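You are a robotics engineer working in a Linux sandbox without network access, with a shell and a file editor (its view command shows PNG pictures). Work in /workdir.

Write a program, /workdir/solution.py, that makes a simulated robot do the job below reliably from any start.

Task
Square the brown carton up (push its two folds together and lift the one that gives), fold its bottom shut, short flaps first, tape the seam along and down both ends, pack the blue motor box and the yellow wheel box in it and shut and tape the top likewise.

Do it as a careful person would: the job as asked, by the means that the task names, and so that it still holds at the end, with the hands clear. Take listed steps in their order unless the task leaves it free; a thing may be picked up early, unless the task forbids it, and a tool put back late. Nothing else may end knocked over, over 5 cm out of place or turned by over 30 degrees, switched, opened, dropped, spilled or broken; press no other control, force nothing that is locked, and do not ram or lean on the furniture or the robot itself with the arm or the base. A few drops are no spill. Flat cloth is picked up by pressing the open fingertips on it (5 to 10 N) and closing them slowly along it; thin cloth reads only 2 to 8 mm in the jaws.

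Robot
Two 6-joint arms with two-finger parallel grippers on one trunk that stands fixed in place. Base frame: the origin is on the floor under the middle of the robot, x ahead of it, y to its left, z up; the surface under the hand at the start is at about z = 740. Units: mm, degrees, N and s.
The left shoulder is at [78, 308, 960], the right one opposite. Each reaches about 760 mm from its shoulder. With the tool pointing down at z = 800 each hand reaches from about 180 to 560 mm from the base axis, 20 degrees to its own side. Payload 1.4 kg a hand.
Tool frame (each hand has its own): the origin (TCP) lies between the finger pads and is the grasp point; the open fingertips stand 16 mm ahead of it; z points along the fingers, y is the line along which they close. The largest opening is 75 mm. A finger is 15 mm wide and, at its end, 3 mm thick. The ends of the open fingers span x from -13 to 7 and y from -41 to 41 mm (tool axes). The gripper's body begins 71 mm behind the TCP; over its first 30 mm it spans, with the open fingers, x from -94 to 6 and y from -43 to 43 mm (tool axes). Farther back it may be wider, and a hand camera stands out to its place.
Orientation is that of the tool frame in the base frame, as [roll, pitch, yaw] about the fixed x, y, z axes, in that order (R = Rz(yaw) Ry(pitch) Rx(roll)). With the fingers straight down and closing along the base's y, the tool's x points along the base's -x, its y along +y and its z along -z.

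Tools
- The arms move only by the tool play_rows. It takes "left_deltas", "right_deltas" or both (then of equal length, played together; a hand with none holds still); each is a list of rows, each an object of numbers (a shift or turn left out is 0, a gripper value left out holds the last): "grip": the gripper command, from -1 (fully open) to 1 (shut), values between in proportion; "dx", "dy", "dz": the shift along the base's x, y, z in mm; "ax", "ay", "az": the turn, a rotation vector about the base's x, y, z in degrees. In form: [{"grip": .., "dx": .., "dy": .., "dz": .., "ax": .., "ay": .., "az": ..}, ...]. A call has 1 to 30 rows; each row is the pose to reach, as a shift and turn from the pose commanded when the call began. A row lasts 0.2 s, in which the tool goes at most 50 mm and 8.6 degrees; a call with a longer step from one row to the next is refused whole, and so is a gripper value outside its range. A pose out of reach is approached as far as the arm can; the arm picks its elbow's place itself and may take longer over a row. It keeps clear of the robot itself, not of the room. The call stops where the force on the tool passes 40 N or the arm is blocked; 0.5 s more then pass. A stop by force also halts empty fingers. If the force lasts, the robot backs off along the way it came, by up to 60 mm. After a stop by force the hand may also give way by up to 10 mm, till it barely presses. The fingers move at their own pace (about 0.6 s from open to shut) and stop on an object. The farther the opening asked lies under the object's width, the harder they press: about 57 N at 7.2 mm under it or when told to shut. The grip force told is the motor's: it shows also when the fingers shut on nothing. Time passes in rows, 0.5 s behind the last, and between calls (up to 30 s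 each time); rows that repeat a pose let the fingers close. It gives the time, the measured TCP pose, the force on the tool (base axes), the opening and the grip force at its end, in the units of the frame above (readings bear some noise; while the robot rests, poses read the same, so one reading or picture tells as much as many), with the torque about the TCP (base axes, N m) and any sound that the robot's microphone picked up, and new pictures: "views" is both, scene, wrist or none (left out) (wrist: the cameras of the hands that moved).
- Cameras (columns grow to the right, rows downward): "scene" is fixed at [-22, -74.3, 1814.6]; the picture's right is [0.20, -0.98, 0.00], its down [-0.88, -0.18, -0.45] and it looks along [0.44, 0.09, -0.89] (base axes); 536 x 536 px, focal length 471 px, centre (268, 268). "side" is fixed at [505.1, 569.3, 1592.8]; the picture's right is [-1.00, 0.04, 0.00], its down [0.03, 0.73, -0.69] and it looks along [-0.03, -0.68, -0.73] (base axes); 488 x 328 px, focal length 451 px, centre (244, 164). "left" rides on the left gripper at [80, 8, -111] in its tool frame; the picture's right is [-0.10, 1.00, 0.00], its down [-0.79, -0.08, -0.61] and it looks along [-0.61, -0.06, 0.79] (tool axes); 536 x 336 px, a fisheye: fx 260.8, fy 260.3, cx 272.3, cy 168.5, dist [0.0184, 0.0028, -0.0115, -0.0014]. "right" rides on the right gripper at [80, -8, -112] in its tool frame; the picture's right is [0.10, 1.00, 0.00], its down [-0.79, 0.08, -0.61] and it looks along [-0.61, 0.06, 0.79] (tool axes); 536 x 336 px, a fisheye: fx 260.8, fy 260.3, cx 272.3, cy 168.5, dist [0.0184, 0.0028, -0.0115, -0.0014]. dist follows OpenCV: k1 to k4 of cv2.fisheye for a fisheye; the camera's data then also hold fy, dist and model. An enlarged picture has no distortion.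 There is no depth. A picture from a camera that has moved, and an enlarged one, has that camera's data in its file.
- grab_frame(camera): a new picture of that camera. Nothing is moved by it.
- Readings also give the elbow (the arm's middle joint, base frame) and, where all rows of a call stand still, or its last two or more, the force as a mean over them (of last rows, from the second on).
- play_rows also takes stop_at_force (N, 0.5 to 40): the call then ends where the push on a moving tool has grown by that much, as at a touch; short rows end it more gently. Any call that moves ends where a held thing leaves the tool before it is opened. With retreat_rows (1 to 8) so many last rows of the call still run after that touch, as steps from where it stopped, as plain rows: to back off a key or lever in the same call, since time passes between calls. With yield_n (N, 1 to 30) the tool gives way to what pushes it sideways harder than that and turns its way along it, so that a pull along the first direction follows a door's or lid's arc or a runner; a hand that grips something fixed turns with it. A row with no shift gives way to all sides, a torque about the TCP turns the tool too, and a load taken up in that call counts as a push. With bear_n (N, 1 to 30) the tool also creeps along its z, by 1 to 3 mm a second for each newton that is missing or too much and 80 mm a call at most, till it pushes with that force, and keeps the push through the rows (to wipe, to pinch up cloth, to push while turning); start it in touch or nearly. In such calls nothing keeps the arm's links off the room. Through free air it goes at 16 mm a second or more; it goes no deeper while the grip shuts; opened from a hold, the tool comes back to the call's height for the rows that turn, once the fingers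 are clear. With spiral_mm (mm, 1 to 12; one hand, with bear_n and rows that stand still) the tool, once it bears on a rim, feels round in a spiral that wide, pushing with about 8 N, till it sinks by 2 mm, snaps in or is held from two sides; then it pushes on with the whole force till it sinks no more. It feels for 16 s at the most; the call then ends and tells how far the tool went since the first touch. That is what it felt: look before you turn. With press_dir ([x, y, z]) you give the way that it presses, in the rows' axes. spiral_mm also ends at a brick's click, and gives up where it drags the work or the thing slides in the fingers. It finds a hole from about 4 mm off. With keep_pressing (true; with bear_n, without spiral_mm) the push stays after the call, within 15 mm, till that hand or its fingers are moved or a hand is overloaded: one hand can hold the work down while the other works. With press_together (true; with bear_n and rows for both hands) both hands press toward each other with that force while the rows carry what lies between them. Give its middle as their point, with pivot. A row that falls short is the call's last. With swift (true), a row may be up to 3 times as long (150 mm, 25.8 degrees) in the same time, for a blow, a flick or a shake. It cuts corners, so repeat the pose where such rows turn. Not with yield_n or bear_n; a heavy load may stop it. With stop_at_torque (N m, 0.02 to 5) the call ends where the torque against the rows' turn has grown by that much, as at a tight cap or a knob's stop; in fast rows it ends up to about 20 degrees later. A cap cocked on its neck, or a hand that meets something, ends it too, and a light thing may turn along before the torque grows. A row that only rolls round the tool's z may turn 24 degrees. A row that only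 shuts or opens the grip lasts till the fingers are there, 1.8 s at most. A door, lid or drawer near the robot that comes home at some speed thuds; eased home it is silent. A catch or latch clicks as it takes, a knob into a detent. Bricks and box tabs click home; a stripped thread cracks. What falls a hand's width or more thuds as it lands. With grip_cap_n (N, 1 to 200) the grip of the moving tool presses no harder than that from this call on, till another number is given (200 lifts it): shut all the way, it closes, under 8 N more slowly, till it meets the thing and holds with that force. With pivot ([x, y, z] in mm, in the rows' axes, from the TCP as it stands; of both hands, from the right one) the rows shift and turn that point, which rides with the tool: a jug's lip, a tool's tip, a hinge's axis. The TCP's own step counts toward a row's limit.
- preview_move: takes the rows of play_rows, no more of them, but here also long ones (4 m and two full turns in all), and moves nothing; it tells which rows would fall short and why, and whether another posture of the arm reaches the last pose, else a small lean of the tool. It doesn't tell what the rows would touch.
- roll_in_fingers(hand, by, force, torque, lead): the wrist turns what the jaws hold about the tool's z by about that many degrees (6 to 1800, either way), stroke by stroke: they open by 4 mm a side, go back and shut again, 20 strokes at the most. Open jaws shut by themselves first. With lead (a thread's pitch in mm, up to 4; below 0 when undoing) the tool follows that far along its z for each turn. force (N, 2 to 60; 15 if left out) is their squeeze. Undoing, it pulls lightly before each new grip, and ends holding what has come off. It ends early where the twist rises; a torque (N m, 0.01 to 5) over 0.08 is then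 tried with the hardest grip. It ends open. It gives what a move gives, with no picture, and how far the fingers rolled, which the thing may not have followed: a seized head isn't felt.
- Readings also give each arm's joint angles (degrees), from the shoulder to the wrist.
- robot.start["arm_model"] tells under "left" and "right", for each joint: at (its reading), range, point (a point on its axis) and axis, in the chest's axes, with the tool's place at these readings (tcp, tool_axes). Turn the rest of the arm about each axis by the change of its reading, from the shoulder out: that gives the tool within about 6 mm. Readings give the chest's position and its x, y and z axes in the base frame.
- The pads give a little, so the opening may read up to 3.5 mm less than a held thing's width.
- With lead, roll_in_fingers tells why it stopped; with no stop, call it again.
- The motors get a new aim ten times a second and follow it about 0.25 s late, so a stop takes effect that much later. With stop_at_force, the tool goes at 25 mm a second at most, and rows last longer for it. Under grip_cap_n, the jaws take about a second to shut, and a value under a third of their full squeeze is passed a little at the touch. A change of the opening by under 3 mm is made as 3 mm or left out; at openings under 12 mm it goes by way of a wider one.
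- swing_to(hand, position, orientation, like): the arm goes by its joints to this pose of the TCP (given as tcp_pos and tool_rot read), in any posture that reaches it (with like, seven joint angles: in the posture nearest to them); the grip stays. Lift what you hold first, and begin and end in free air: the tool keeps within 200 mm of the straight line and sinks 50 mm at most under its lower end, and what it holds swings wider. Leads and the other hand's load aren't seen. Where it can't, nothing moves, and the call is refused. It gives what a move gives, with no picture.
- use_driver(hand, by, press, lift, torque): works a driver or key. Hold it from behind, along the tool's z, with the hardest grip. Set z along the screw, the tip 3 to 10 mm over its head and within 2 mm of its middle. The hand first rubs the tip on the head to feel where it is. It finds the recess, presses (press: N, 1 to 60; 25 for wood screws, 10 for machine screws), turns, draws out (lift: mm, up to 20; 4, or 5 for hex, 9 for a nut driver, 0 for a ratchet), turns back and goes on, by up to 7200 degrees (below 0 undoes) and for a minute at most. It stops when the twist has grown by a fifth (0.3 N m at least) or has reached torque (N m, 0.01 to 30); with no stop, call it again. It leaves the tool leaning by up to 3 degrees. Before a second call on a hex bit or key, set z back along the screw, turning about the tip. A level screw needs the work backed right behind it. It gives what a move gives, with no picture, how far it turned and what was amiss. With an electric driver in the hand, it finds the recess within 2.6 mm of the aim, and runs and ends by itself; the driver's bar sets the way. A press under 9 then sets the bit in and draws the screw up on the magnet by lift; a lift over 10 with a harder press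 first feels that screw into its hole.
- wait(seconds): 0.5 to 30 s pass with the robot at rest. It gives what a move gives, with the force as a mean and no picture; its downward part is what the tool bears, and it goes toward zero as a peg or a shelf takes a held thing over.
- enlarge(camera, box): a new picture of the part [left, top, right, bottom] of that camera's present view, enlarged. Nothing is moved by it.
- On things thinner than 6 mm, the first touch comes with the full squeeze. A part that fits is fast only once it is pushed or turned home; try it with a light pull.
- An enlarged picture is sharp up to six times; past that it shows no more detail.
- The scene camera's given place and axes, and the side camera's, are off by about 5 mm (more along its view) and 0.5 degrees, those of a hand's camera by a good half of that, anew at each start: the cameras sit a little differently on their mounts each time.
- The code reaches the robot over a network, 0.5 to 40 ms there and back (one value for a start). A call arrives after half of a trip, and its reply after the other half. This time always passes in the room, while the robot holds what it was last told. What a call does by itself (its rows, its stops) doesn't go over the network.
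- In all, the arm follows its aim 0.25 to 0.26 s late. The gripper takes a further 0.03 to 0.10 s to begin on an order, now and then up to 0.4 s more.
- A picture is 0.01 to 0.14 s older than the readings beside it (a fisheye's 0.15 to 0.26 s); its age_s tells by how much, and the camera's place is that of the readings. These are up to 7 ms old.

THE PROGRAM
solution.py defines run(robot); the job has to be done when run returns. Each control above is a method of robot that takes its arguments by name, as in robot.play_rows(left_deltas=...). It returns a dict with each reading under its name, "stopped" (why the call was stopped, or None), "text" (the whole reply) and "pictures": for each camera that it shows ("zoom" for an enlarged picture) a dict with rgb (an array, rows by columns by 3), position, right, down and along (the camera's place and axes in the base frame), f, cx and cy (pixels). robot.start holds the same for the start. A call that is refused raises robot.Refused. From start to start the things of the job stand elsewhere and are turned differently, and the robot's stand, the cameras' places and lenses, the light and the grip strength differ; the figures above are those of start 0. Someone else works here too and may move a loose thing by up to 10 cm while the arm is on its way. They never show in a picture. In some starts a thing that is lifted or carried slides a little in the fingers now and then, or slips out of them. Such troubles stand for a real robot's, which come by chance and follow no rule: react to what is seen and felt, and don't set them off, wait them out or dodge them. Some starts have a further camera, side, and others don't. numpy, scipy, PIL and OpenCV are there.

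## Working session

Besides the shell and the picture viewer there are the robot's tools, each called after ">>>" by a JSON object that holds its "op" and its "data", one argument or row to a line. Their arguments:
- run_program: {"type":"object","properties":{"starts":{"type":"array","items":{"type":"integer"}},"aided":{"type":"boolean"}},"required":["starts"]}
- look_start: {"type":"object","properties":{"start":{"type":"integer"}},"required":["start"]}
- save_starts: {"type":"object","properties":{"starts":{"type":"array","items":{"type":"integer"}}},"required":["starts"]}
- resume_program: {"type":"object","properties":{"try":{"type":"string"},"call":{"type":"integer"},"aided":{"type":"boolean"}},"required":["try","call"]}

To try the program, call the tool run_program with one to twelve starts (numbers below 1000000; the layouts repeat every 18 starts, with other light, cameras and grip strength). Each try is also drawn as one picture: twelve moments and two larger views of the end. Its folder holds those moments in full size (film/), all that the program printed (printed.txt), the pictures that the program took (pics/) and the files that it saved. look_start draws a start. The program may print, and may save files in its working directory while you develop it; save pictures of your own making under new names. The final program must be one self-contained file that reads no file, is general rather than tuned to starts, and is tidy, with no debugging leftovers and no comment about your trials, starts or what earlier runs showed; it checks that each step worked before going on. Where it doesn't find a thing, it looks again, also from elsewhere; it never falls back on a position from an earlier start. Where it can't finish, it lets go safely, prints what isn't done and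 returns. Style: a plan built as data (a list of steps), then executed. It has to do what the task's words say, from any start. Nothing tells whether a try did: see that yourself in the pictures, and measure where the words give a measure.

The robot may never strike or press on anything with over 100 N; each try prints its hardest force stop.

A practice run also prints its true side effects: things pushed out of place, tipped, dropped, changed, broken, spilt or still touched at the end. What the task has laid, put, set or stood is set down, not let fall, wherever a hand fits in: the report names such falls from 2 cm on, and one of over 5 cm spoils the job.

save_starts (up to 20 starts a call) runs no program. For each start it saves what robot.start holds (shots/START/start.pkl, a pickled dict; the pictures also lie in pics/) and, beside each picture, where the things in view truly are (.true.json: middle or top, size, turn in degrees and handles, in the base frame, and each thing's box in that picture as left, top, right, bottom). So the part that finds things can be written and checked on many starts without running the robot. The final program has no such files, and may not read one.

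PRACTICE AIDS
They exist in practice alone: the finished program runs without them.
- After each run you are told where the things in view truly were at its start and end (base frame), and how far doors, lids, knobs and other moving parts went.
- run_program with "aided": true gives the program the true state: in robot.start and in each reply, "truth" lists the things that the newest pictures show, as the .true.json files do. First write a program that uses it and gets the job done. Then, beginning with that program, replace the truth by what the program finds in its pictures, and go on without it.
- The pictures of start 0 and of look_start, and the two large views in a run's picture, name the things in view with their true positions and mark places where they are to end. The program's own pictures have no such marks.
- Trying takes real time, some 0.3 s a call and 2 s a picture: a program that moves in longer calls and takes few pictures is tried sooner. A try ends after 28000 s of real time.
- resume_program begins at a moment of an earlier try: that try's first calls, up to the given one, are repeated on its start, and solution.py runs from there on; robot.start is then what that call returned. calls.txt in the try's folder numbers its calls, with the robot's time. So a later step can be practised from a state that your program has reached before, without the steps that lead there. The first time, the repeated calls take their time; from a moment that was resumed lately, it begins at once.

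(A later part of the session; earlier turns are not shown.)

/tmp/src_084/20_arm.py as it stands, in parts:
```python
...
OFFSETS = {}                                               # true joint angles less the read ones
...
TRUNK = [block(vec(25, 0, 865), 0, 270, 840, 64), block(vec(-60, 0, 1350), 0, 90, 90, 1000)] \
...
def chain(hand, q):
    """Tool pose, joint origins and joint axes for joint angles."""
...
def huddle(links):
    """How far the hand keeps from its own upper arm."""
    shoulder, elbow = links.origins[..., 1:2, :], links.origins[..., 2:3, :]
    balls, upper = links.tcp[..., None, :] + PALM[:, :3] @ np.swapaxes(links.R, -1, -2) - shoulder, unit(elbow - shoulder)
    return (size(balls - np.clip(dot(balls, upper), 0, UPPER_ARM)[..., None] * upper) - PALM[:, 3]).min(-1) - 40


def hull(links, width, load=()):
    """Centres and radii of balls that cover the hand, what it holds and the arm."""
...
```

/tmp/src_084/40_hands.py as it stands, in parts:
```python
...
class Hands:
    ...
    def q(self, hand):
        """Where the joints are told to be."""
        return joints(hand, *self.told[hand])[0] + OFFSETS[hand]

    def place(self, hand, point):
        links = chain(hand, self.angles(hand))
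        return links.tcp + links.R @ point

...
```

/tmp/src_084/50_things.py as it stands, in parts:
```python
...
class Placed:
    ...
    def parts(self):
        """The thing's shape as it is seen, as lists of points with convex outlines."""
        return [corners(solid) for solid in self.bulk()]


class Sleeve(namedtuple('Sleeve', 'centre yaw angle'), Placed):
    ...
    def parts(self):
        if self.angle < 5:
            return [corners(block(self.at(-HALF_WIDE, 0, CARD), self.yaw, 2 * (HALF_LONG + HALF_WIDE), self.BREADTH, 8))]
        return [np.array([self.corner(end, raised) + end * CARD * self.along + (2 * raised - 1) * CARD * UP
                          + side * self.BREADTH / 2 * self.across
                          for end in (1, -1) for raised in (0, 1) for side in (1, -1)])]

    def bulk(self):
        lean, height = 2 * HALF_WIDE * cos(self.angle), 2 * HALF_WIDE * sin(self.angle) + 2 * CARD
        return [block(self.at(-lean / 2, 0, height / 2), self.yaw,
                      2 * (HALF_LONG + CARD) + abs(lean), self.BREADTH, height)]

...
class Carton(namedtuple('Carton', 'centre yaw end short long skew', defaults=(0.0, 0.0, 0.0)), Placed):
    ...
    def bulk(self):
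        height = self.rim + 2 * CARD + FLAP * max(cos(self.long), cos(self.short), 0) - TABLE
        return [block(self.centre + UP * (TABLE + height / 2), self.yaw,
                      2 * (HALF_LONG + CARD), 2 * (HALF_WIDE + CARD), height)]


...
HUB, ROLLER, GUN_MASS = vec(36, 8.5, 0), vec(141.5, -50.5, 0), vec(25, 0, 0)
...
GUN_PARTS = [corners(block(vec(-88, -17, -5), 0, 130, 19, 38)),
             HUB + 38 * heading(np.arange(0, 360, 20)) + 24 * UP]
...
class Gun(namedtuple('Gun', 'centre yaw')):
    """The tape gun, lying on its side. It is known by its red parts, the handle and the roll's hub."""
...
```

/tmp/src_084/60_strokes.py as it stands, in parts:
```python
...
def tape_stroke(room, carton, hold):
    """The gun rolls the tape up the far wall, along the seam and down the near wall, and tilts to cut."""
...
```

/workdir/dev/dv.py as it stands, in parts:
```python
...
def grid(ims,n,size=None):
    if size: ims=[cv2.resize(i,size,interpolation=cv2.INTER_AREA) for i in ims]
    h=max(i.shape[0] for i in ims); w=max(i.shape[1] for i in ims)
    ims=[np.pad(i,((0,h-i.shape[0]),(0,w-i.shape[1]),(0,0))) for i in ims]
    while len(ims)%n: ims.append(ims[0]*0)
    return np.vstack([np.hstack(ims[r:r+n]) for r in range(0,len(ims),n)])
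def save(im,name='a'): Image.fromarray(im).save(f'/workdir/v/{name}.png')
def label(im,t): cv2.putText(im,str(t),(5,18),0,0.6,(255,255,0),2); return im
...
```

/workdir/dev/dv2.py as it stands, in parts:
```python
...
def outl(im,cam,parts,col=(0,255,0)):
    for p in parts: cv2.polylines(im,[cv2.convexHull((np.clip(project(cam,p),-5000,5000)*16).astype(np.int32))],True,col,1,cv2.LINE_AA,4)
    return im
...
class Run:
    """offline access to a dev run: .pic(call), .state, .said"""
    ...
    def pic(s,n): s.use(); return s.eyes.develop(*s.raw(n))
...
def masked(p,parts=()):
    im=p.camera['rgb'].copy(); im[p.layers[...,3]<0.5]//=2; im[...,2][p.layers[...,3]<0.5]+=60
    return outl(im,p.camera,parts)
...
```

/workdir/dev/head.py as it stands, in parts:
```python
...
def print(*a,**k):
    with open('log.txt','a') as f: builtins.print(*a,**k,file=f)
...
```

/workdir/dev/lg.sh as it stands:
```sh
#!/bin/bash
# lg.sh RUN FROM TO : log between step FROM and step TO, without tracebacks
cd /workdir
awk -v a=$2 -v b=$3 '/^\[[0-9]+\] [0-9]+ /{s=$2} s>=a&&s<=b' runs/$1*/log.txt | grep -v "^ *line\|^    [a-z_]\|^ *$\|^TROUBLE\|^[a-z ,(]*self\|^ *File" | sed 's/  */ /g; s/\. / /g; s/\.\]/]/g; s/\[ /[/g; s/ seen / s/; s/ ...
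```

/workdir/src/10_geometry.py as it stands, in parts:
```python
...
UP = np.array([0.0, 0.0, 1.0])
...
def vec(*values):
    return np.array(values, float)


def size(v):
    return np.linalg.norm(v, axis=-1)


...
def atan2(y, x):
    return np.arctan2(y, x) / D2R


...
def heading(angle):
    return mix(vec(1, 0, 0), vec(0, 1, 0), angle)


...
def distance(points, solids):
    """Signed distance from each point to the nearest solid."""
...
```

```bash
cd /workdir && cat > /tmp/g3.py <<'E'
exec(open('/workdir/dev/dv2.py').read())
r=Run('084_start101')
g=Gun(vec(16,-446,0),312)
ns=[n for n in r.shots if n in (68,69,70,71,74,75,353,357,361,364,368,372)]
print([(n,r.shots[n][0]) for n in ns])
ims=[]
for n in ns:
    p=r.pic(n)
    if r.shots[n][0]=='left': continue
    im=label(masked(p,g.parts()),n); ims.append(cv2.resize(im,(536,336)) if im.shape[0]>400 else im)
save(grid(ims,3))
E
python3 /tmp/g3.py
```

```text
[(69, 'scene'), (70, 'left'), (71, 'right'), (74, 'right'), (353, 'right'), (357, 'right'), (364, 'right'), (368, 'right')]
```

View /workdir/v/a.png

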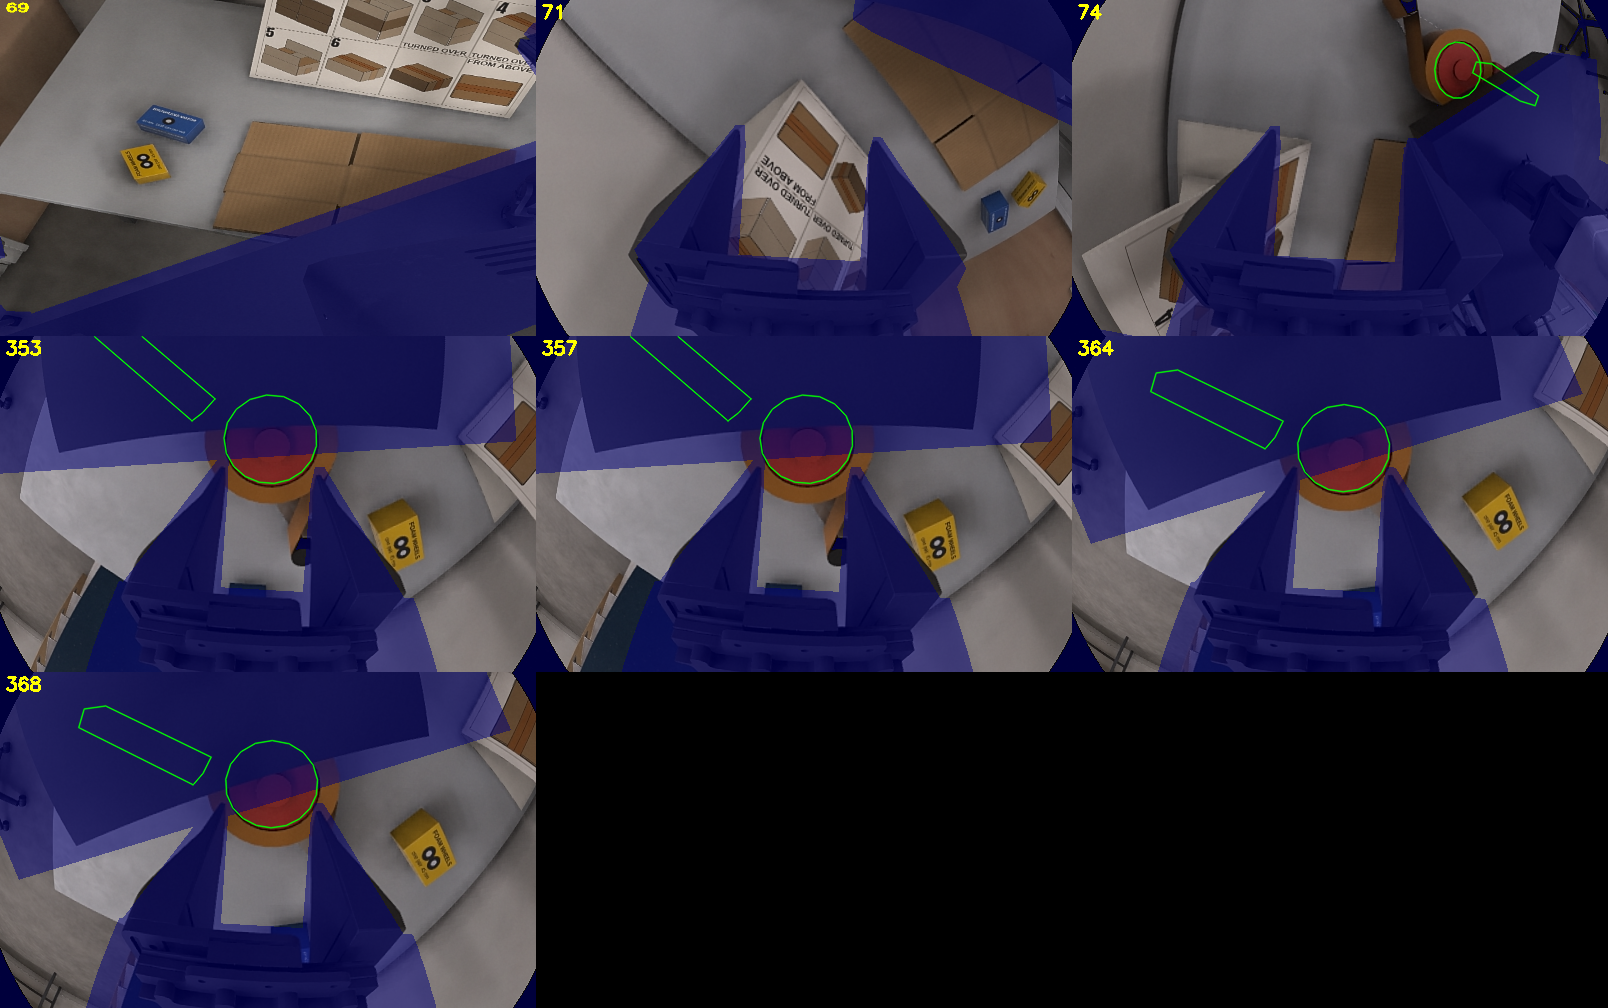

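```bash
cd /workdir && grep -n "'red'" src/*.py dev/*.py | cut -c1-170; cat > /tmp/g4.py <<'E'
exec(open('/workdir/dev/dv2.py').read())
ims=[]
for run,n,g in (('084_start101',74,None),('084_start101',353,None),('084_start101',409,None),('084_start104',576,None),('084_start104',530,None),('084_start104',560,None)):
    r=Run(run); k,t,m,tr=[s for s in r.said if s[0]>=n][0]; p=r.pic(n)
    g=m.thing if n not in (74,353,530) else (tr if n==530 else Gun(vec(17,-447,0),312))
    ring=np.vstack([HUB+52*heading(np.arange(0,360,20))+z*UP for z in (-24,24)])
    run_=np.array([c+rad*heading(41.5)+z*UP for c,rad in ((HUB,52),(ROLLER,12),(ROLLER,10),(HUB,50)) for z in (-24,24)])
    im=outl(p.camera['rgb'].copy(),p.camera,[g.place(x) for x in (GUN_PARTS[0],ring,run_)])
    L=p.layers; hue=atan2(L[...,1],L[...,0]); s=size(L[...,:2])
    e=np.dstack([(hue>-28)*(hue<20)*(s>0.45),(hue>-72)*(hue<-28)*(s>0.85),(hue>-72)*(hue<-28)*(s>0.6)])*(L[...,2:3]>22)*255
    ims+=[im,e.astype(np.uint8)]
save(grid(ims,4,(402,252)))
E
python3 /tmp/g4.py
```

```text
src/50_things.py:231:    paint = 'red'
src/55_sight.py:4:PAINTS = {'card': (-72, -38, 0.2), 'print': (-72, -38, 0.13), 'red': (-28, 20, 0.45),
src/55_sight.py:140:        least = {'card': 0.4, 'red': 0.6}.get(self.thing.paint, 0.55 if self.share > 0.88 else 0.7)
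src/70_job.py:150:        turns = range(-80, 81, 16) if thing.paint == 'card' else range(0, 360 if thing.paint == 'red' else 180, 20)
src/70_job.py:170:        turns = range(-40, 41, 20) if thing.paint == 'red' else range(-90, 90, 30)
dev/cal3.py:27:        turns = range(-80, 81, 16) if th.paint == 'card' else range(0, 360 if th.paint == 'red' else 180, 20)
dev/cal3.py:29:        print('  ',th.paint,(m.thing.centre-tr.centre)[:2],round(wrap(m.thing.yaw-tr.yaw,360 if th.paint in('red','card') else 180),1),'%.2f %.2f'%(m.seen,
dev/head.py:55:    t=T.get({'red':'red tape gun','blue':'blue motor box','yellow':'yellow wheel box'}[th.paint])
dev/head.py:56:    return t and th._replace(centre=vec(*t['centre'][:2],0),yaw=th.yaw+wrap(t['yaw']-th.yaw,360 if th.paint=='red' else 180))
```

View /workdir/v/a.png

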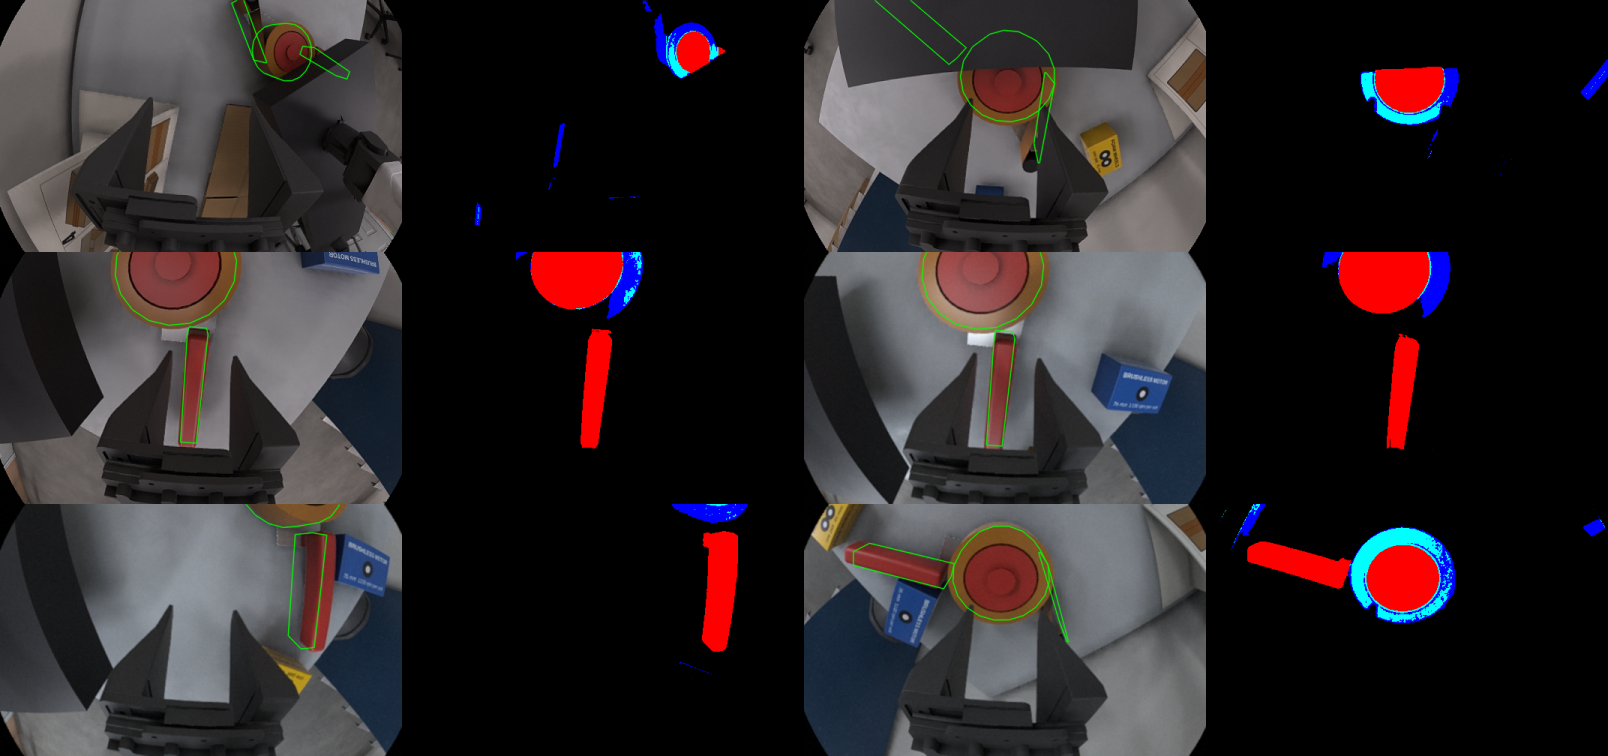

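```bash
cd /workdir; bash dev/lg.sh 084_start94 9 10 200 | grep -v "^ climb\|^ x[0-9]" | cut -c1-200 | head -40; grep -h "STOP" runs/084_start94/log.txt | cut -c1-420; bash dev/lg.sh 084_start91 11 11 200 | head -12
```

```text
[293] 9 tape the bottom t=621
 [297] tape gun [369 -421] 10 s0.92 h0.92 ERR [-1 -2] 0.6
 [309] boss |r p[402 -408 809] e[-1 -0 3] F[-3 1 3] w27 
 [314] tape gun [377 -509] 36 s0.92 h0.93 ERR [-1 -2] 0.8
 [318] tape gun [376 -507] 36 s0.96 h0.95 ERR [-2 -1] 0.9
 [323] gun |r p[338 -558 835] e[-5 -4 -9] F[1 -0 -6] w22 
 beside margin 24
 [328] steady |l p[323 -155 934] e[31 -49 54] F[0 1 18] w75 |r p[338 -558 836] e[-5 -4 -9] F[1 -3 -4] w22 
 [330] far wall |l p[324 -156 934] e[31 -50 54] F[-1 -1 18] w75 |r p[439 -334 1084] e[19 -27 0] F[1 -3 -5] w22 {'rip': 1}
 [336] lid |l p[324 -156 934] e[31 -50 54] F[-0 -0 18] w75 |r p[345 -186 1142] e[6 -2 11] F[1 0 6] w22 {'rip': 5}
 [339] beside |l p[399 -134 931] e[15 -30 45] F[1 -1 18] w0 |r p[345 -186 1142] e[6 -1 11] F[0 -1 4] w22 {'rip': 5}
 STOP None ["right hand out of reach, approached as far as the arm can: row 19 (row 19: the arm would meet the robot's body; short by 4.0 mm and 0.0 degrees)"]
Could not tape the bottom: a pose was out of reach.
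 [341] now |l p[399 -134 931] e[16 -30 45] F[1 -1 18] w0 |r p[195 54 1082] e[0 0 0] F[2 -2 -7] w22 {'rip': 11}
 [359] carton [345 -191] 122 ['bottom', 90, 90, 0] s0.99 h0.92 ERR [-1 -2] -0.7 w 88/88 T 1/0/0/- t90
 tape at 365
 tape [46 46 48 50 49 44 45 45 0 0 25 25]
 [368] tape gun [374 -514] 40 s0.96 h0.96 ERR [-2 -2] 0.9
 [373] gun |r p[342 -566 836] e[-3 -3 -9] F[-2 3 -4] w22 {'rip': 11, 'snap': 1}
 beside margin 24
 [378] steady |l p[324 -156 934] e[30 -49 54] F[-0 0 19] w75 |r p[342 -567 837] e[-3 -4 -8] F[-1 -0 -4] w22 {'rip': 11, 'snap': 1}
 [380] far wall |l p[325 -156 934] e[31 -49 54] F[-0 -0 19] w75 |r p[439 -333 1083] e[19 -25 -0] F[4 -6 -2] w22 {'rip': 1}
 [384] lid |l p[325 -156 934] e[31 -49 54] F[-1 0 18] w75 |r p[346 -186 1140] e[6 -0 9] F[2 -1 5] w22 {'rip': 5}
 [387] beside |l p[398 -132 931] e[15 -26 46] F[0 -1 18] w0 |r p[346 -186 1140] e[6 -0 9] F[1 -1 2] w22 {'rip': 5}
 STOP None ["right hand out of reach, approached as far as the arm can: row 21 (row 21: the arm would meet the robot's body; short by 6.0 mm and 2.0 degrees)"]
Could not tape the bottom: a pose was out of reach.
 [389] now |l p[398 -132 931] e[15 -26 46] F[0 0 18] w0 |r p[196 63 1079] e[0 0 0] F[-0 -2 -4] w22 {'rip': 12}
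 [407] carton [344 -190] 122 ['bottom', 90, 90, 0] s0.99 h0.92 ERR [-1 -1] -0.7 w 88/88 T 1/0/0/- t90
 tape at 413
 tape [44 47 48 48 48 44 44 45 1 0 25 24]
 [416] tape gun [370 -524] 44 s0.95 h0.96 ERR [-3 -0] 0.5
 [421] gun |r p[340 -579 837] e[-4 -6 -7] F[1 -2 -7] w22 {'rip': 12, 'snap': 1}
 beside margin 24
 [426] steady |l p[324 -158 934] e[31 -52 54] F[-1 1 18] w75 |r p[340 -579 838] e[-4 -6 -7] F[0 -1 -6] w22 {'rip': 12, 'snap': 1}
 [428] far wall |l p[324 -158 934] e[31 -52 54] F[-0 -0 18] w75 |r p[437 -334 1086] e[19 -26 2] F[4 -5 -2] w22 {'rip': 1}
 [432] lid |l p[324 -158 934] e[31 -52 54] F[0 0 18] w75 |r p[344 -184 1142] e[5 0 10] F[2 -1 2] w22 {'rip': 5}
 [435] beside |l p[397 -135 931] e[15 -30 46] F[1 -0 18] w0 |r p[344 -184 1142] e[5 0 10] F[0 -1 3] w22 {'rip': 5}
 STOP None ["right hand out of reach, approached as far as the arm can: row 20 (row 20: the arm would meet the robot's body; short by 6.0 mm and 1.0 degrees)"]
Could not tape the bottom: a pose was out of reach.
 [437] now |l p[396 -135 931] e[15 -30 46] F[-0 0 18] w0 |r p[196 60 1082] e[0 0 0] F[2 -3 -5] w22 {'rip': 12}
   STOP None ["right hand out of reach, approached as far as the arm can: row 19 (row 19: the arm would meet the robot's body; short by 4.0 mm and 0.0 degrees)"]
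   STOP None ["right hand out of reach, approached as far as the arm can: row 21 (row 21: the arm would meet the robot's body; short by 6.0 mm and 2.0 degrees)"]
   STOP None ["right hand out of reach, approached as far as the arm can: row 20 (row 20: the arm would meet the robot's body; short by 6.0 mm and 1.0 degrees)"]
[404] 11 pack the blue motor box t=835
 [408] blue motor box [22 -640] 84 s0.93 h0.93 ERR [-4 -4] 1.0
 STOP stopped in row 10 (right hand): the force on the tool passed its limit at 52 N (the readings are from after the stop); the commanded pose is now the measured one ['stopped in row 10 (right hand)
Could not pack the blue motor box: stopped in row 10 (right hand): the force on the tool passed its limit at 52 N (the readings are from after the stop); the commanded pose is now the measured one.
 [410] now |l p[300 278 1047] e[0 0 0] F[-1 -0 -1] w0 |r p[23 -636 809] e[0 0 0] F[-1 -1 6] w75 
 x4
 [421] carton [500 -157] 71 ['top', 0, 0, 0] s0.98 h0.92 ERR [4 3] 0.1 w -/88 T 0/0/0/0 t90
 [424] blue motor box [66 -681] 84 s0.85 h0.94 ERR [-2 -5] 1.0
 [427] blue motor box [64 -681] 84 s0.93 h0.93 ERR [-3 -4] 0.9
 [430] lifted |r p[65 -661 850] e[-1 5 -3] F[-0 -1 -3] w52 
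 pack blue motor box ('right', 0, -8, 14, 0, 0)
 margins {'r': (1, 141)}
```

```bash
cd /workdir && cat src/40_hands.py; grep -n "TRUNK = " -B2 -A3 src/20_arm.py; sed -n 1,75p src/30_plan.py
```

```text
# -------------------------------------------------------------------------------------------- hands

class Trouble(Exception):
    """A step did not go as it should."""


class Hands:
    """Plays joint paths as rows, and keeps the readings and the commanded poses. These two are the motors'
    own; the methods take and give true angles and places."""

    def __init__(self, robot):
        self.robot = robot
        self.read = dict(robot.start)
        self.told = {hand: self.reading(hand) for hand in SIDE}
        self.adrift = False                                # whether a pose out of reach has blurred what is told
        self.heard = ''
        OFFSETS.update({hand: np.zeros(6) for hand in SIDE})

    def reading(self, hand):
        return (np.array(self.read[hand + '_tcp_pos'], float),
                Rotation.from_euler('xyz', self.read[hand + '_tool_rot'], degrees=True).as_matrix())

    def angles(self, hand):
        """Where the joints are."""
        return joints(hand, *self.reading(hand))[0] + OFFSETS[hand]

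    def q(self, hand):
        """Where the joints are told to be."""
        return joints(hand, *self.told[hand])[0] + OFFSETS[hand]

    def place(self, hand, point):
        links = chain(hand, self.angles(hand))
        return links.tcp + links.R @ point

    def lag(self, hand):
        return self.reading(hand)[0] - self.told[hand][0]

    def width(self, hand):
        return self.read[hand + '_width']

    def note(self, reply):
        self.read.update(reply)
        self.heard += ''.join(line for line in reply['text'].split('\n') if line.startswith('heard'))

    def wait(self, seconds):
        self.note(self.robot.wait(seconds=seconds))

    def send(self, rows, grip=None, **options):
        """Plays lists of tool poses, one pose a row."""
        for first in range(0, len(next(iter(rows.values()))), 30):
            call = {}
            for hand, poses in rows.items():
                tcp, R = self.told[hand]
                call[hand + '_deltas'] = [
                    dict(zip(('dx', 'dy', 'dz', 'ax', 'ay', 'az'), map(float, [*(p - tcp), *turn_between(R, Q)])),
                         **({} if grip is None else {'grip': float(grip)})) for p, Q in poses[first:first + 30]]
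            reply = self.robot.play_rows(**call, **options)
            self.note(reply)
            if reply['stopped'] or 'out of reach' in reply['text']:
                print('   STOP', reply['stopped'], [l[:200] for l in reply['text'].split('\n') if 'reach' in l or 'measured' in l])  #dev
                self.adrift = 'measured one' not in reply['text']
                self.told.update({hand: self.reading(hand) for hand in (rows if self.adrift else SIDE)})
                raise Trouble(reply['stopped'] or 'a pose was out of reach')
            for hand, poses in rows.items():
                self.told[hand] = poses[first:first + 30][-1]

    def follow(self, paths, pace=10, rest=0):
        """Moves the hands in step through lists of joint angles, by at most pace mm a row."""
        goals = {hand: chain(hand, np.clip(np.reshape(path, (-1, 6)) - OFFSETS[hand], LOWEST + 0.5, HIGHEST - 0.5))
                 for hand, path in paths.items()}
        rows = {hand: [self.told[hand]] for hand in paths}
        for k in range(len(next(iter(goals.values())).tcp)):
            legs = {hand: (*rows[hand][-1], goal.tcp[k] - rows[hand][-1][0],
                           turn_between(rows[hand][-1][1], goal.R[k])) for hand, goal in goals.items()}
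            count = math.ceil(max(max(size(shift) / pace, size(twist) / min(7, 2 + pace / 4), 1e-3)
                                  for _, _, shift, twist in legs.values()))
            for hand, (p, R, shift, twist) in legs.items():
                rows[hand] += [(p + shift * i / count, turn(twist * i / count) @ R) for i in range(1, count + 1)]
        self.send({hand: poses[1:] + poses[-1:] * rest for hand, poses in rows.items()})

    def settle(self):
        """In free air the hands are where they are told to be."""
        if self.adrift:
            self.wait(1)
            self.told, self.adrift = {hand: self.reading(hand) for hand in SIDE}, False

    def relax(self, hands):
        """Takes the push off hands, where they are."""
        self.follow({hand: self.angles(hand) for hand in hands}, 20, rest=1)

    def jaws(self, hands, width, **options):
        self.send({hand: [self.told[hand]] * 4 for hand in hands}, 1 - 2 * width / WIDEST, **options)


12-TIP = vec(2, 0, 12)                                        # middle of the shut fingers' end
13-EYE = vec(80, 0, -111)                                     # the hand's camera
14:TRUNK = [block(vec(25, 0, 865), 0, 270, 840, 64), block(vec(-60, 0, 1350), 0, 90, 90, 1000)] \
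15-    + [block(mount - UP * 20, 0, 110, 110, 130) for mount in MOUNT.values()]
16-
17-# The hand as balls (x, y, z, radius) in the tool frame; a finger's y counts from its pad.
# ---------------------------------------------------------------------------------- motion planning

# One station of a stroke: where the working point of the hand is, the tool's usual orientation there,
# the force with which it pushes, the jaws' opening, the shape that the work has by then, the share
# of the stroke's freedom to lean that applies there, and how far the leaning tool is spun about its z.
Station = namedtuple('Station', 'at R push width solids loose spin', defaults=(0 * UP, 0.0, (), 1.0, 0.0))
Stroke = namedtuple('Stroke', 'q at point widths margin cost')


def over(value, limit):
    return np.maximum(value - limit, 0) ** 2


def shortfall(margin, wanted):
    return over(wanted, margin) + 12 * over(0, margin)


def aim(hand, stations, room, point=TIP, lean=(0, 0, 0), drift=1.0, loath=0.002, load=(), weight=None, rounds=10):
    """Joint commands for a stroke. The tool may depart from its usual orientation by up to lean about
    its own axes, so as to keep within the joints' ranges and clear of the room; drift is how much
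    that departure may change along the stroke. Weight is (tool point, N) of what the hand carries."""
    at, usual, push = (np.array([station[k] for station in stations], float) for k in range(3))
    along = np.linspace(-1, 1, len(stations))[:, None] * drift
    lean = vec(*lean) * vec(*(station.loose for station in stations))[:, None]
    spin = vec(*(station.spin for station in stations))[:, None]

    def rate(choice):
        away = choice[:, None, :3] + choice[:, None, 3:] * along
        tilt = away[..., :2] / np.maximum(size(away[..., :2]), 1)[..., None]
        away = np.concatenate([tilt, np.clip(away[..., 2:], -1, 1)], -1) * lean
        R = usual @ turn(away * FLAT) @ turn((away + spin) * UP)
        q, stretch = joints(hand, at - R @ point, R)
        links = chain(hand, q)
        told = q + give(links, at, push)
        if weight:
            told = told + give(links, links.tcp + links.R @ weight[0], UP * weight[1])
        free = np.min([slack(hand, q), slack(hand, told), 0.6 * stretch, huddle(links)], 0)
        far, near = [], []
        for k, station in enumerate(stations):
            centres, radii = hull(Chain(*(part[:, k] for part in links)), station.width, load)
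            above = centres[..., 2] - radii - TABLE + 24 * (radii < 11)
            far.append(np.minimum(distance(centres, room) - radii, above + 8).min(-1))
            near.append((distance(centres, station.solids) - radii).min(-1))
        far, near = np.stack(far, 1), np.stack(near, 1)
        cost = (shortfall(free, 12) + 0.5 * shortfall(0.6 * stretch, 12) + shortfall(far / 2, 12)
                + shortfall(near, 12) + loath * dot(away * vec(1, 1, 0.4), away)).mean(1) \
            + 0.002 * (np.diff(q, axis=1) ** 2).sum((1, 2))
        return told, np.minimum(free, np.minimum(far, near + 3)).min(1), cost

    choice = np.zeros(6)
    if lean.any():
        choice = search(lambda c: rate(c)[2], choice, vec(0.6, 0.6, 0.5, 0.2, 0.2, 0.15), rounds)
    told, margin, cost = rate(choice[None])
    return Stroke(told[0], at, point, [station.width for station in stations], margin[0], cost[0])


def apart(strokes):
    """The least clearance between the arms while they play their strokes in step."""
    left, right = strokes['left'], strokes['right']
    balls = [hull(chain('left', q), width) for q, width in zip(left.q, left.widths)]
    return min((distance(centres, arm_solids('right', q, width)) - radii).min()
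               for (centres, radii), q, width in zip(balls, right.q, right.widths))


def route(hand, start, goal, room, width, load=()):
    """A curve in joint space through free air, and its least clearance away from its ends."""
    t = np.linspace(0, 1, 31)[:, None]
    wanted = np.minimum(45, 8 + 300 * np.minimum(t, 1 - t))[:, 0]

    def rate(bulge):
        q = start + (goal - start) * t + 3 * t * (1 - t) * ((1 - t) * bulge[:, None, :6] + t * bulge[:, None, 6:])
        centres, radii = hull(chain(hand, q), width, load)
        clear = (np.minimum(distance(centres, room), centres[..., 2] - TABLE) - radii).min(-1)
        travel = size(np.diff(centres[:, :, 0], axis=1)).sum(1)
        cost = (shortfall(clear, wanted) + 10 * shortfall(slack(hand, q), 6)).mean(1) \
```

```bash
cd /workdir && grep -h "out of reach, appr" runs/0[5-8]*/log.txt | sed 's/.*approached as far as the arm can: //' | cut -c1-170 | sort | uniq | head -20; bash dev/lg.sh 084_start94 9 10 200 | grep -v "^ climb\|^ x[0-9]" | cut -c1-160 | tail -n +41 | head -34; sed -n 17,125p src/20_arm.py
```

```text
row 1 (row 1: joint 5 at its end (1 is at the shoulder); short by 15.0 mm and 7.0 degrees)']
row 1 (row 1: joint 5 at its end (1 is at the shoulder); short by 24.0 mm and 2.0 degrees)']
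row 1 (row 1: the arm can't take that pose from this posture; short by 0.0 mm and 3.0 degrees)"]
row 1 (row 1: the arm would meet the other arm; short by 10.0 mm and 2.0 degrees)']
row 1 (row 1: the arm would meet the other arm; short by 11.0 mm and 2.0 degrees)']
row 10 (row 10: the arm would meet the other arm; short by 9.0 mm and 0.0 degrees)']
row 11 (row 11: the arm would meet the robot's body; short by 6.0 mm and 4.0 degrees)"]
row 15 (row 15: the arm would meet the robot's body; short by 4.0 mm and 0.0 degrees)"]
row 17 (row 17: joint 4 at its end (1 is at the shoulder); short by 9.0 mm and 3.0 degrees)']
row 19 (row 19: the arm would meet the robot's body; short by 4.0 mm and 0.0 degrees)"]
row 2 (row 2: joint 4, 6 at its end (1 is at the shoulder); short by 32.0 mm and 4.0 degrees)']
row 2 (row 2: the arm would meet the other arm; short by 14.0 mm and 4.0 degrees)']
row 20 (row 20: the arm would meet the robot's body; short by 6.0 mm and 1.0 degrees)"]
row 21 (row 21: the arm would meet the robot's body; short by 15.0 mm and 5.0 degrees)"]
row 21 (row 21: the arm would meet the robot's body; short by 3.0 mm and 0.0 degrees)"]
row 21 (row 21: the arm would meet the robot's body; short by 6.0 mm and 2.0 degrees)"]
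row 23 (row 23: the arm would meet the robot's body; short by 11.0 mm and 3.0 degrees)"]
row 23 (row 23: the arm would meet the robot's body; short by 28.0 mm and 8.0 degrees)"]
row 24 (row 24: the arm would meet the robot's body; short by 8.0 mm and 2.0 degrees)"]
row 25 (row 25: the arm would meet the other arm; short by 4.0 mm and 1.0 degrees)']
 [455] carton [344 -189] 121 ['bottom', 90, 90, 0] s0.99 h0.92 ERR [-1 0] -1.2 w 88/88 T 1/0/0/- t90
 tape at 461
 tape [44 45 44 45 45 44 44 45 0 0 25 25]
 [464] tape gun [368 -532] 49 s0.96 h0.97 ERR [-3 -0] 0.2
 [469] gun |r p[343 -590 837] e[-3 -6 -8] F[-3 4 -5] w22 {'rip': 12, 'snap': 1}
 beside margin 24
 [474] steady |l p[323 -155 934] e[29 -50 54] F[0 0 19] w75 |r p[344 -590 837] e[-2 -6 -7] F[-0 -0 -4] w22 {'rip': 12, 'snap': 1}
 [476] far wall |l p[323 -156 934] e[30 -51 54] F[0 -0 18] w75 |r p[437 -333 1085] e[19 -25 1] F[2 -4 -4] w22 {'rip': 1}
 [480] lid |l p[323 -156 934] e[30 -51 54] F[-0 0 17] w75 |r p[346 -184 1141] e[6 1 9] F[1 -1 5] w22 {'rip': 5}
 [483] beside |l p[396 -132 930] e[15 -28 47] F[-1 0 18] w0 |r p[346 -183 1141] e[6 1 9] F[1 -1 4] w22 {'rip': 5}
 [486] near wall |l p[396 -133 930] e[15 -28 47] F[0 -1 17] w0 |r p[201 57 1021] e[-3 17 -12] F[-3 5 -1] w22 {'rip': 14}
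 [488] cut 0 |l p[396 -133 930] e[15 -28 47] F[-0 1 18] w0 |r p[209 44 1067] e[-2 6 -7] F[2 -6 -7] w22 {'snap': 1}
 [499] tape gun [366 -530] 49 s0.95 h0.96 ERR [-4 -0] 0.2
 [504] carton [343 -190] 121 ['bottom', 90, 90, 0] s0.99 h0.92 ERR [-2 -0] -1.0 w 88/88 T 0/0/0/- t90
 long [[90, 95], [90, 95]]
 tape at 510
 tape [45 45 46 46 45 45 45 45 84 83 25 24]
[510] 10 turn the carton over t=1131
 shove_strokes
 [526] carton [323 -157] 122 ['bottom', 90, 90, 0] s0.98 h0.93 ERR [-3 -0] -0.8 w 88/88 T 0/0/0/- t90
 shove_strokes
 [541] carton [346 -144] 123 ['bottom', 90, 90, 0] s0.98 h0.92 ERR [0 0] 1.3 w 88/88 T 0/0/0/- t90
 couple_strokes
 [559] carton [352 -147] 73 ['bottom', 90, 90, 0] s0.98 h0.93 ERR [2 -2] -1.6 w 88/88 T 0/0/0/0 t90
 margins {'l': (10, 40), 'r': (0, 68)}
 [571] pinched |l p[376 -10 841] e[3 4 -3] F[1 7 0] w0 |r p[299 -275 841] e[-0 -2 -2] F[-1 -11 0] w0 
 [573] hanging |l p[371 71 929] e[0 2 -2] F[1 6 -2] w0 |r p[333 -202 932] e[3 -2 2] F[-1 -6 -0] w0 
 [582] carton [379 -73] 77 ['top', 0, 0, 0] s0.99 h0.91 ERR [40 -11] 0.2 w 88/88 T 0/0/-/0 t0 <<<
VISIONFAIL 582 inspect
 sunk 18.89425802058372
 tape [1 0 0 1 0 0 0 0 1 0 2 0]
Could not turn the carton over: the carton did not swing right round.
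 [594] now |l p[277 224 1048] e[-1 -1 -1] F[0 0 0] w0 |r p[370 -110 998] e[1 1 1] F[-4 -3 -2] w0 
 [606] carton [381 -70] 75 [90] s0.98 h0.92 ERR [42 -10] -1.7 w 88/88 T 0/0/-/0 t0 <<<
# The hand as balls (x, y, z, radius) in the tool frame; a finger's y counts from its pad.
FINGER = np.array([(x, y, z, r) for xs, y, z, r in (
    ((2, -8), 3, -6, 5), ((2, -12, -26), 4, -22, 6), ((0, -21, -42), 9, -41, 10),
    ((-5, -30, -55, -78), 15, -61, 15)) for x in xs], float)
PALM = np.array([(x, y, -83, 14) for x in (-7, -32, -57, -81) for y in (-31, 0, 31)] + [
    (-44.5, 0, -112, 31), (-44.5, 0, -140, 32),
    (10, 0, -115, 13), (35, 0, -117, 13), (60, 0, -120, 13), (87, 0, -123, 19)], float)
# The arm as balls: after which joint, how far towards the next one, radius.
LIMBS = ((1, 0.6, 45), (1, 1.0, 52), (2, 0.25, 42), (2, 0.5, 42), (2, 0.75, 42), (2, 1.0, 45),
         (3, 0.5, 42), (4, 0.0, 35), (4, 0.5, 34), (4, 1.0, 36))

Chain = namedtuple('Chain', 'tcp R origins axes')


def chain(hand, q):
    """Tool pose, joint origins and joint axes for joint angles."""
    side = SIDE[hand]
    q = np.moveaxis(np.asarray(q, float), -1, 0)
    out = heading(-side * q[0])
    across = np.cross(UP, out)
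    pitch = q[1] + q[2] + q[3]
    shoulder = MOUNT[hand] + SHOULDER * out
    elbow = shoulder + UPPER_ARM * mix(UP, out, q[1])
    wrist = elbow + FOREARM * mix(UP, out, q[1] + q[2] - CRANK)
    hub = wrist + WRIST * mix(UP, out, pitch)
    under = mix(UP, out, pitch + 90)
    z = mix(mix(UP, out, pitch), across, side * (q[4] - 90))
    x = mix(under, np.cross(z, under), -side * q[5])
    R = np.stack([x, np.cross(z, x), z], -1)
    motor = hub - 72 * under
    return Chain(hub + R @ TOOL, R, np.stack([MOUNT[hand] + 0 * out, shoulder, elbow, wrist, motor, hub], -2),
                 np.stack([-side * UP + 0 * out, across, across, across, -side * under, -side * z], -2))


def joints(hand, tcp, R):
    """Joint angles for a tool pose, and how much farther the arm could stretch."""
    side = SIDE[hand]
    hub = tcp - R @ TOOL - MOUNT[hand]
    out = unit(hub * FLAT)
    x, z = R[..., 0], R[..., 2]
    pitch = atan2(dot(z, out), z[..., 2]) % 360
    ahead = dot(hub, out) - SHOULDER - WRIST * sin(pitch)
    above = hub[..., 2] - WRIST * cos(pitch)
    span = np.hypot(ahead, above)
    bend = np.arccos(np.clip((span ** 2 - UPPER_ARM ** 2 - FOREARM ** 2) / (2 * UPPER_ARM * FOREARM), -1, 1)) / D2R
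    lift = atan2(ahead, above) - atan2(FOREARM * sin(bend), UPPER_ARM + FOREARM * cos(bend))
    swing = np.arcsin(np.clip(dot(z, np.cross(UP, out)), -1, 1)) / D2R
    under = mix(UP, out, pitch + 90)
    roll = atan2(dot(np.cross(under, x), z), dot(under, x))
    q = np.stack([-side * bearing(hub), lift, bend + CRANK, pitch - lift - bend - CRANK,
                  90 + side * swing, -side * roll], -1)
    return q, UPPER_ARM + FOREARM - span


def give(links, at, force):
    """How far the soft joints must be told beyond their angles to push with a force at a point."""
    return dot(np.cross(links.axes, at[..., None, :] - links.origins), force[..., None, :]) / STIFFNESS


def slack(hand, q):
    return np.minimum(q - OFFSETS[hand] - LOWEST, HIGHEST - q + OFFSETS[hand]).min(-1)


def huddle(links):
    """How far the hand keeps from its own upper arm."""
    shoulder, elbow = links.origins[..., 1:2, :], links.origins[..., 2:3, :]
    balls, upper = links.tcp[..., None, :] + PALM[:, :3] @ np.swapaxes(links.R, -1, -2) - shoulder, unit(elbow - shoulder)
    return (size(balls - np.clip(dot(balls, upper), 0, UPPER_ARM)[..., None] * upper) - PALM[:, 3]).min(-1) - 40


def hull(links, width, load=()):
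    """Centres and radii of balls that cover the hand, what it holds and the arm."""
    fingers = [(FINGER + vec(0, width / 2, 0, 0)) * vec(1, sign, 1, 1) for sign in (1, -1)]
    balls = np.vstack(fingers + [PALM, np.reshape(load, (-1, 4))])
    centres = links.tcp[..., None, :] + balls[:, :3] @ np.swapaxes(links.R, -1, -2)
    o = links.origins
    limbs = np.stack([o[..., k, :] * (1 - u) + o[..., k + 1, :] * u for k, u, _ in LIMBS], -2)
    return np.concatenate([centres, limbs], -2), np.append(balls[:, 3], [r for _, _, r in LIMBS])


def arm_solids(hand, q, width=WIDEST, load=()):
    """An arm, with what it holds, as an obstacle for the other one."""
    links = chain(hand, q)
    parts = [Solid(links.tcp + links.R @ vec(*centre), links.R, vec(*half)) for centre, half in (
        ((-10, 0, -8), (20, width / 2 + 10, 24)), ((-42, 0, -62), (52, max(45, width / 2 + 30), 32)),
        ((-44, 0, -135), (32, 32, 45)), ((50, 0, -120), (55, 20, 20)))]
    for k in (1, 2, 3, 4):
        a, b = links.origins[k:k + 2]
        parts.append(Solid((a + b) / 2, axes(b - a, links.axes[3]), vec(38, 38, size(b - a) / 2 + 32)))
    return parts + [Solid(links.origins[2], parts[5].axes, vec(50, 50, 50))] \
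        + [Solid(links.tcp + links.R @ ball[:3], links.R, 0.8 * ball[[3, 3, 3]]) for ball in load]


def arm_parts(hand, q, width):
    """An arm as it hides things in a picture."""
    links = chain(hand, q)
    finger = (FINGER[:, None, :3] + (FINGER[:, None, 3:] + 1) * np.vstack([np.eye(3), -np.eye(3)])).reshape(-1, 3)
    finger = np.vstack([finger, [(x, y, 17) for x in (-5, 8) for y in (-1, 4)]]) + vec(0, width / 2, 0)
    rail = corners(block(vec(-44, 0, -84), 0, 108, 96, 32))
    return [links.tcp + part @ links.R.T for part in (finger, finger * vec(1, -1, 1), rail)] \
        + [corners(solid._replace(half=solid.half + 8)) for solid in arm_solids(hand, q, width)[2:]]


def moved(hand, q, by):
    """Joint angles for the same tool pose, shifted."""
    links = chain(hand, q)
    return joints(hand, links.tcp + by, links.R)[0]
```

```bash
cd /workdir && cat > /tmp/g5.py <<'E'
exec(open('/workdir/dev/dv2.py').read())
for run in ('084_start94','084_start93','084_start107','084_start103','084_start101','084_start105','084_start96'):
    r=Run(run); S=r.cal; 
    ms=[m.thing for n,t,m,tr in r.said if t=='carton' and isinstance(m.thing,Carton) and m.thing.end=='bottom' and m.thing.long>50]
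    c=ms[0]._replace(long=90); room=TRUNK+S['bench'].bulk()
    s=tape_stroke(room,c,S['hold']); q=s.q[8:15]
    print(run,S['hold'].place,round(s.margin),'huddle told',huddle(chain('right',q)).round(),'read',huddle(chain('right',q-OFFSETS['right'])).round())
    cen,rad=hull(chain('right',q-OFFSETS['right']),22)
    print('     trunk',[round(float((distance(cen,[t])-rad).min())) for t in TRUNK], OFFSETS['right'].round(1))
E
python3 /tmp/g5.py; grep -h "out of reach, appr" runs/0[0-8]*/log.txt | sed 's/.*approached as far as the arm can: //' | grep -v "^row [0-9]* (row [0-9]*: [^()]*\(([^)]*)\)\?[^()]*)" | cut -c1-200 | head -5;  grep -h "out of reach, appr" runs/0[0-8]*/log.txt | sed 's/.*approached as far as the arm can: //' | grep -c "), row\|rows"
```

```text
084_start94 -60 4 huddle told [132. 157. 157. 164. 155. 139. 141.] read [131. 150. 150. 156. 147. 132. 134.]
     trunk [109, -6, 129, 48] [-2.1 -0.1  0.2 -1.  -0.7  4.9]
084_start93 -60 17 huddle told [188. 202. 201. 204. 198. 182. 185.] read [188. 200. 199. 201. 196. 180. 183.]
     trunk [103, 31, 81, 62] [-0.  -0.1  0.1 -0.5  0.5  1.7]
084_start107 -38 36 huddle told [250. 240. 242. 241. 237. 225. 223.] read [247. 239. 242. 241. 238. 226. 225.]
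     trunk [85, 65, 93, 64] [ 0.9  0.2  0.1 -1.7  1.6 -0.5]
084_start103 -60 24 huddle told [218. 221. 220. 220. 216. 200. 203.] read [222. 226. 224. 225. 220. 204. 207.]
     trunk [99, 24, 65, 61] [-0.5  0.5 -0.   1.6 -0.  -1.3]
084_start101 -38 30 huddle told [250. 242. 243. 243. 239. 226. 225.] read [255. 249. 250. 249. 245. 232. 232.]
     trunk [76, 62, 90, 63] [-1.1 -0.2  0.5  2.3 -0.6 -4.2]
084_start105 -38 38 huddle told [249. 243. 244. 243. 240. 226. 226.] read [244. 241. 243. 243. 240. 227. 227.]
     trunk [91, 81, 105, 62] [ 2.4  0.1 -0.3 -1.8  1.6 -0.9]
084_start96 -38 28 huddle told [236. 214. 217. 214. 211. 201. 196.] read [224. 203. 207. 205. 202. 192. 188.]
     trunk [100, 106, 187, 64] [ 0.4 -0.2 -0.1 -2.9 -2.2 -1.9]
0
```

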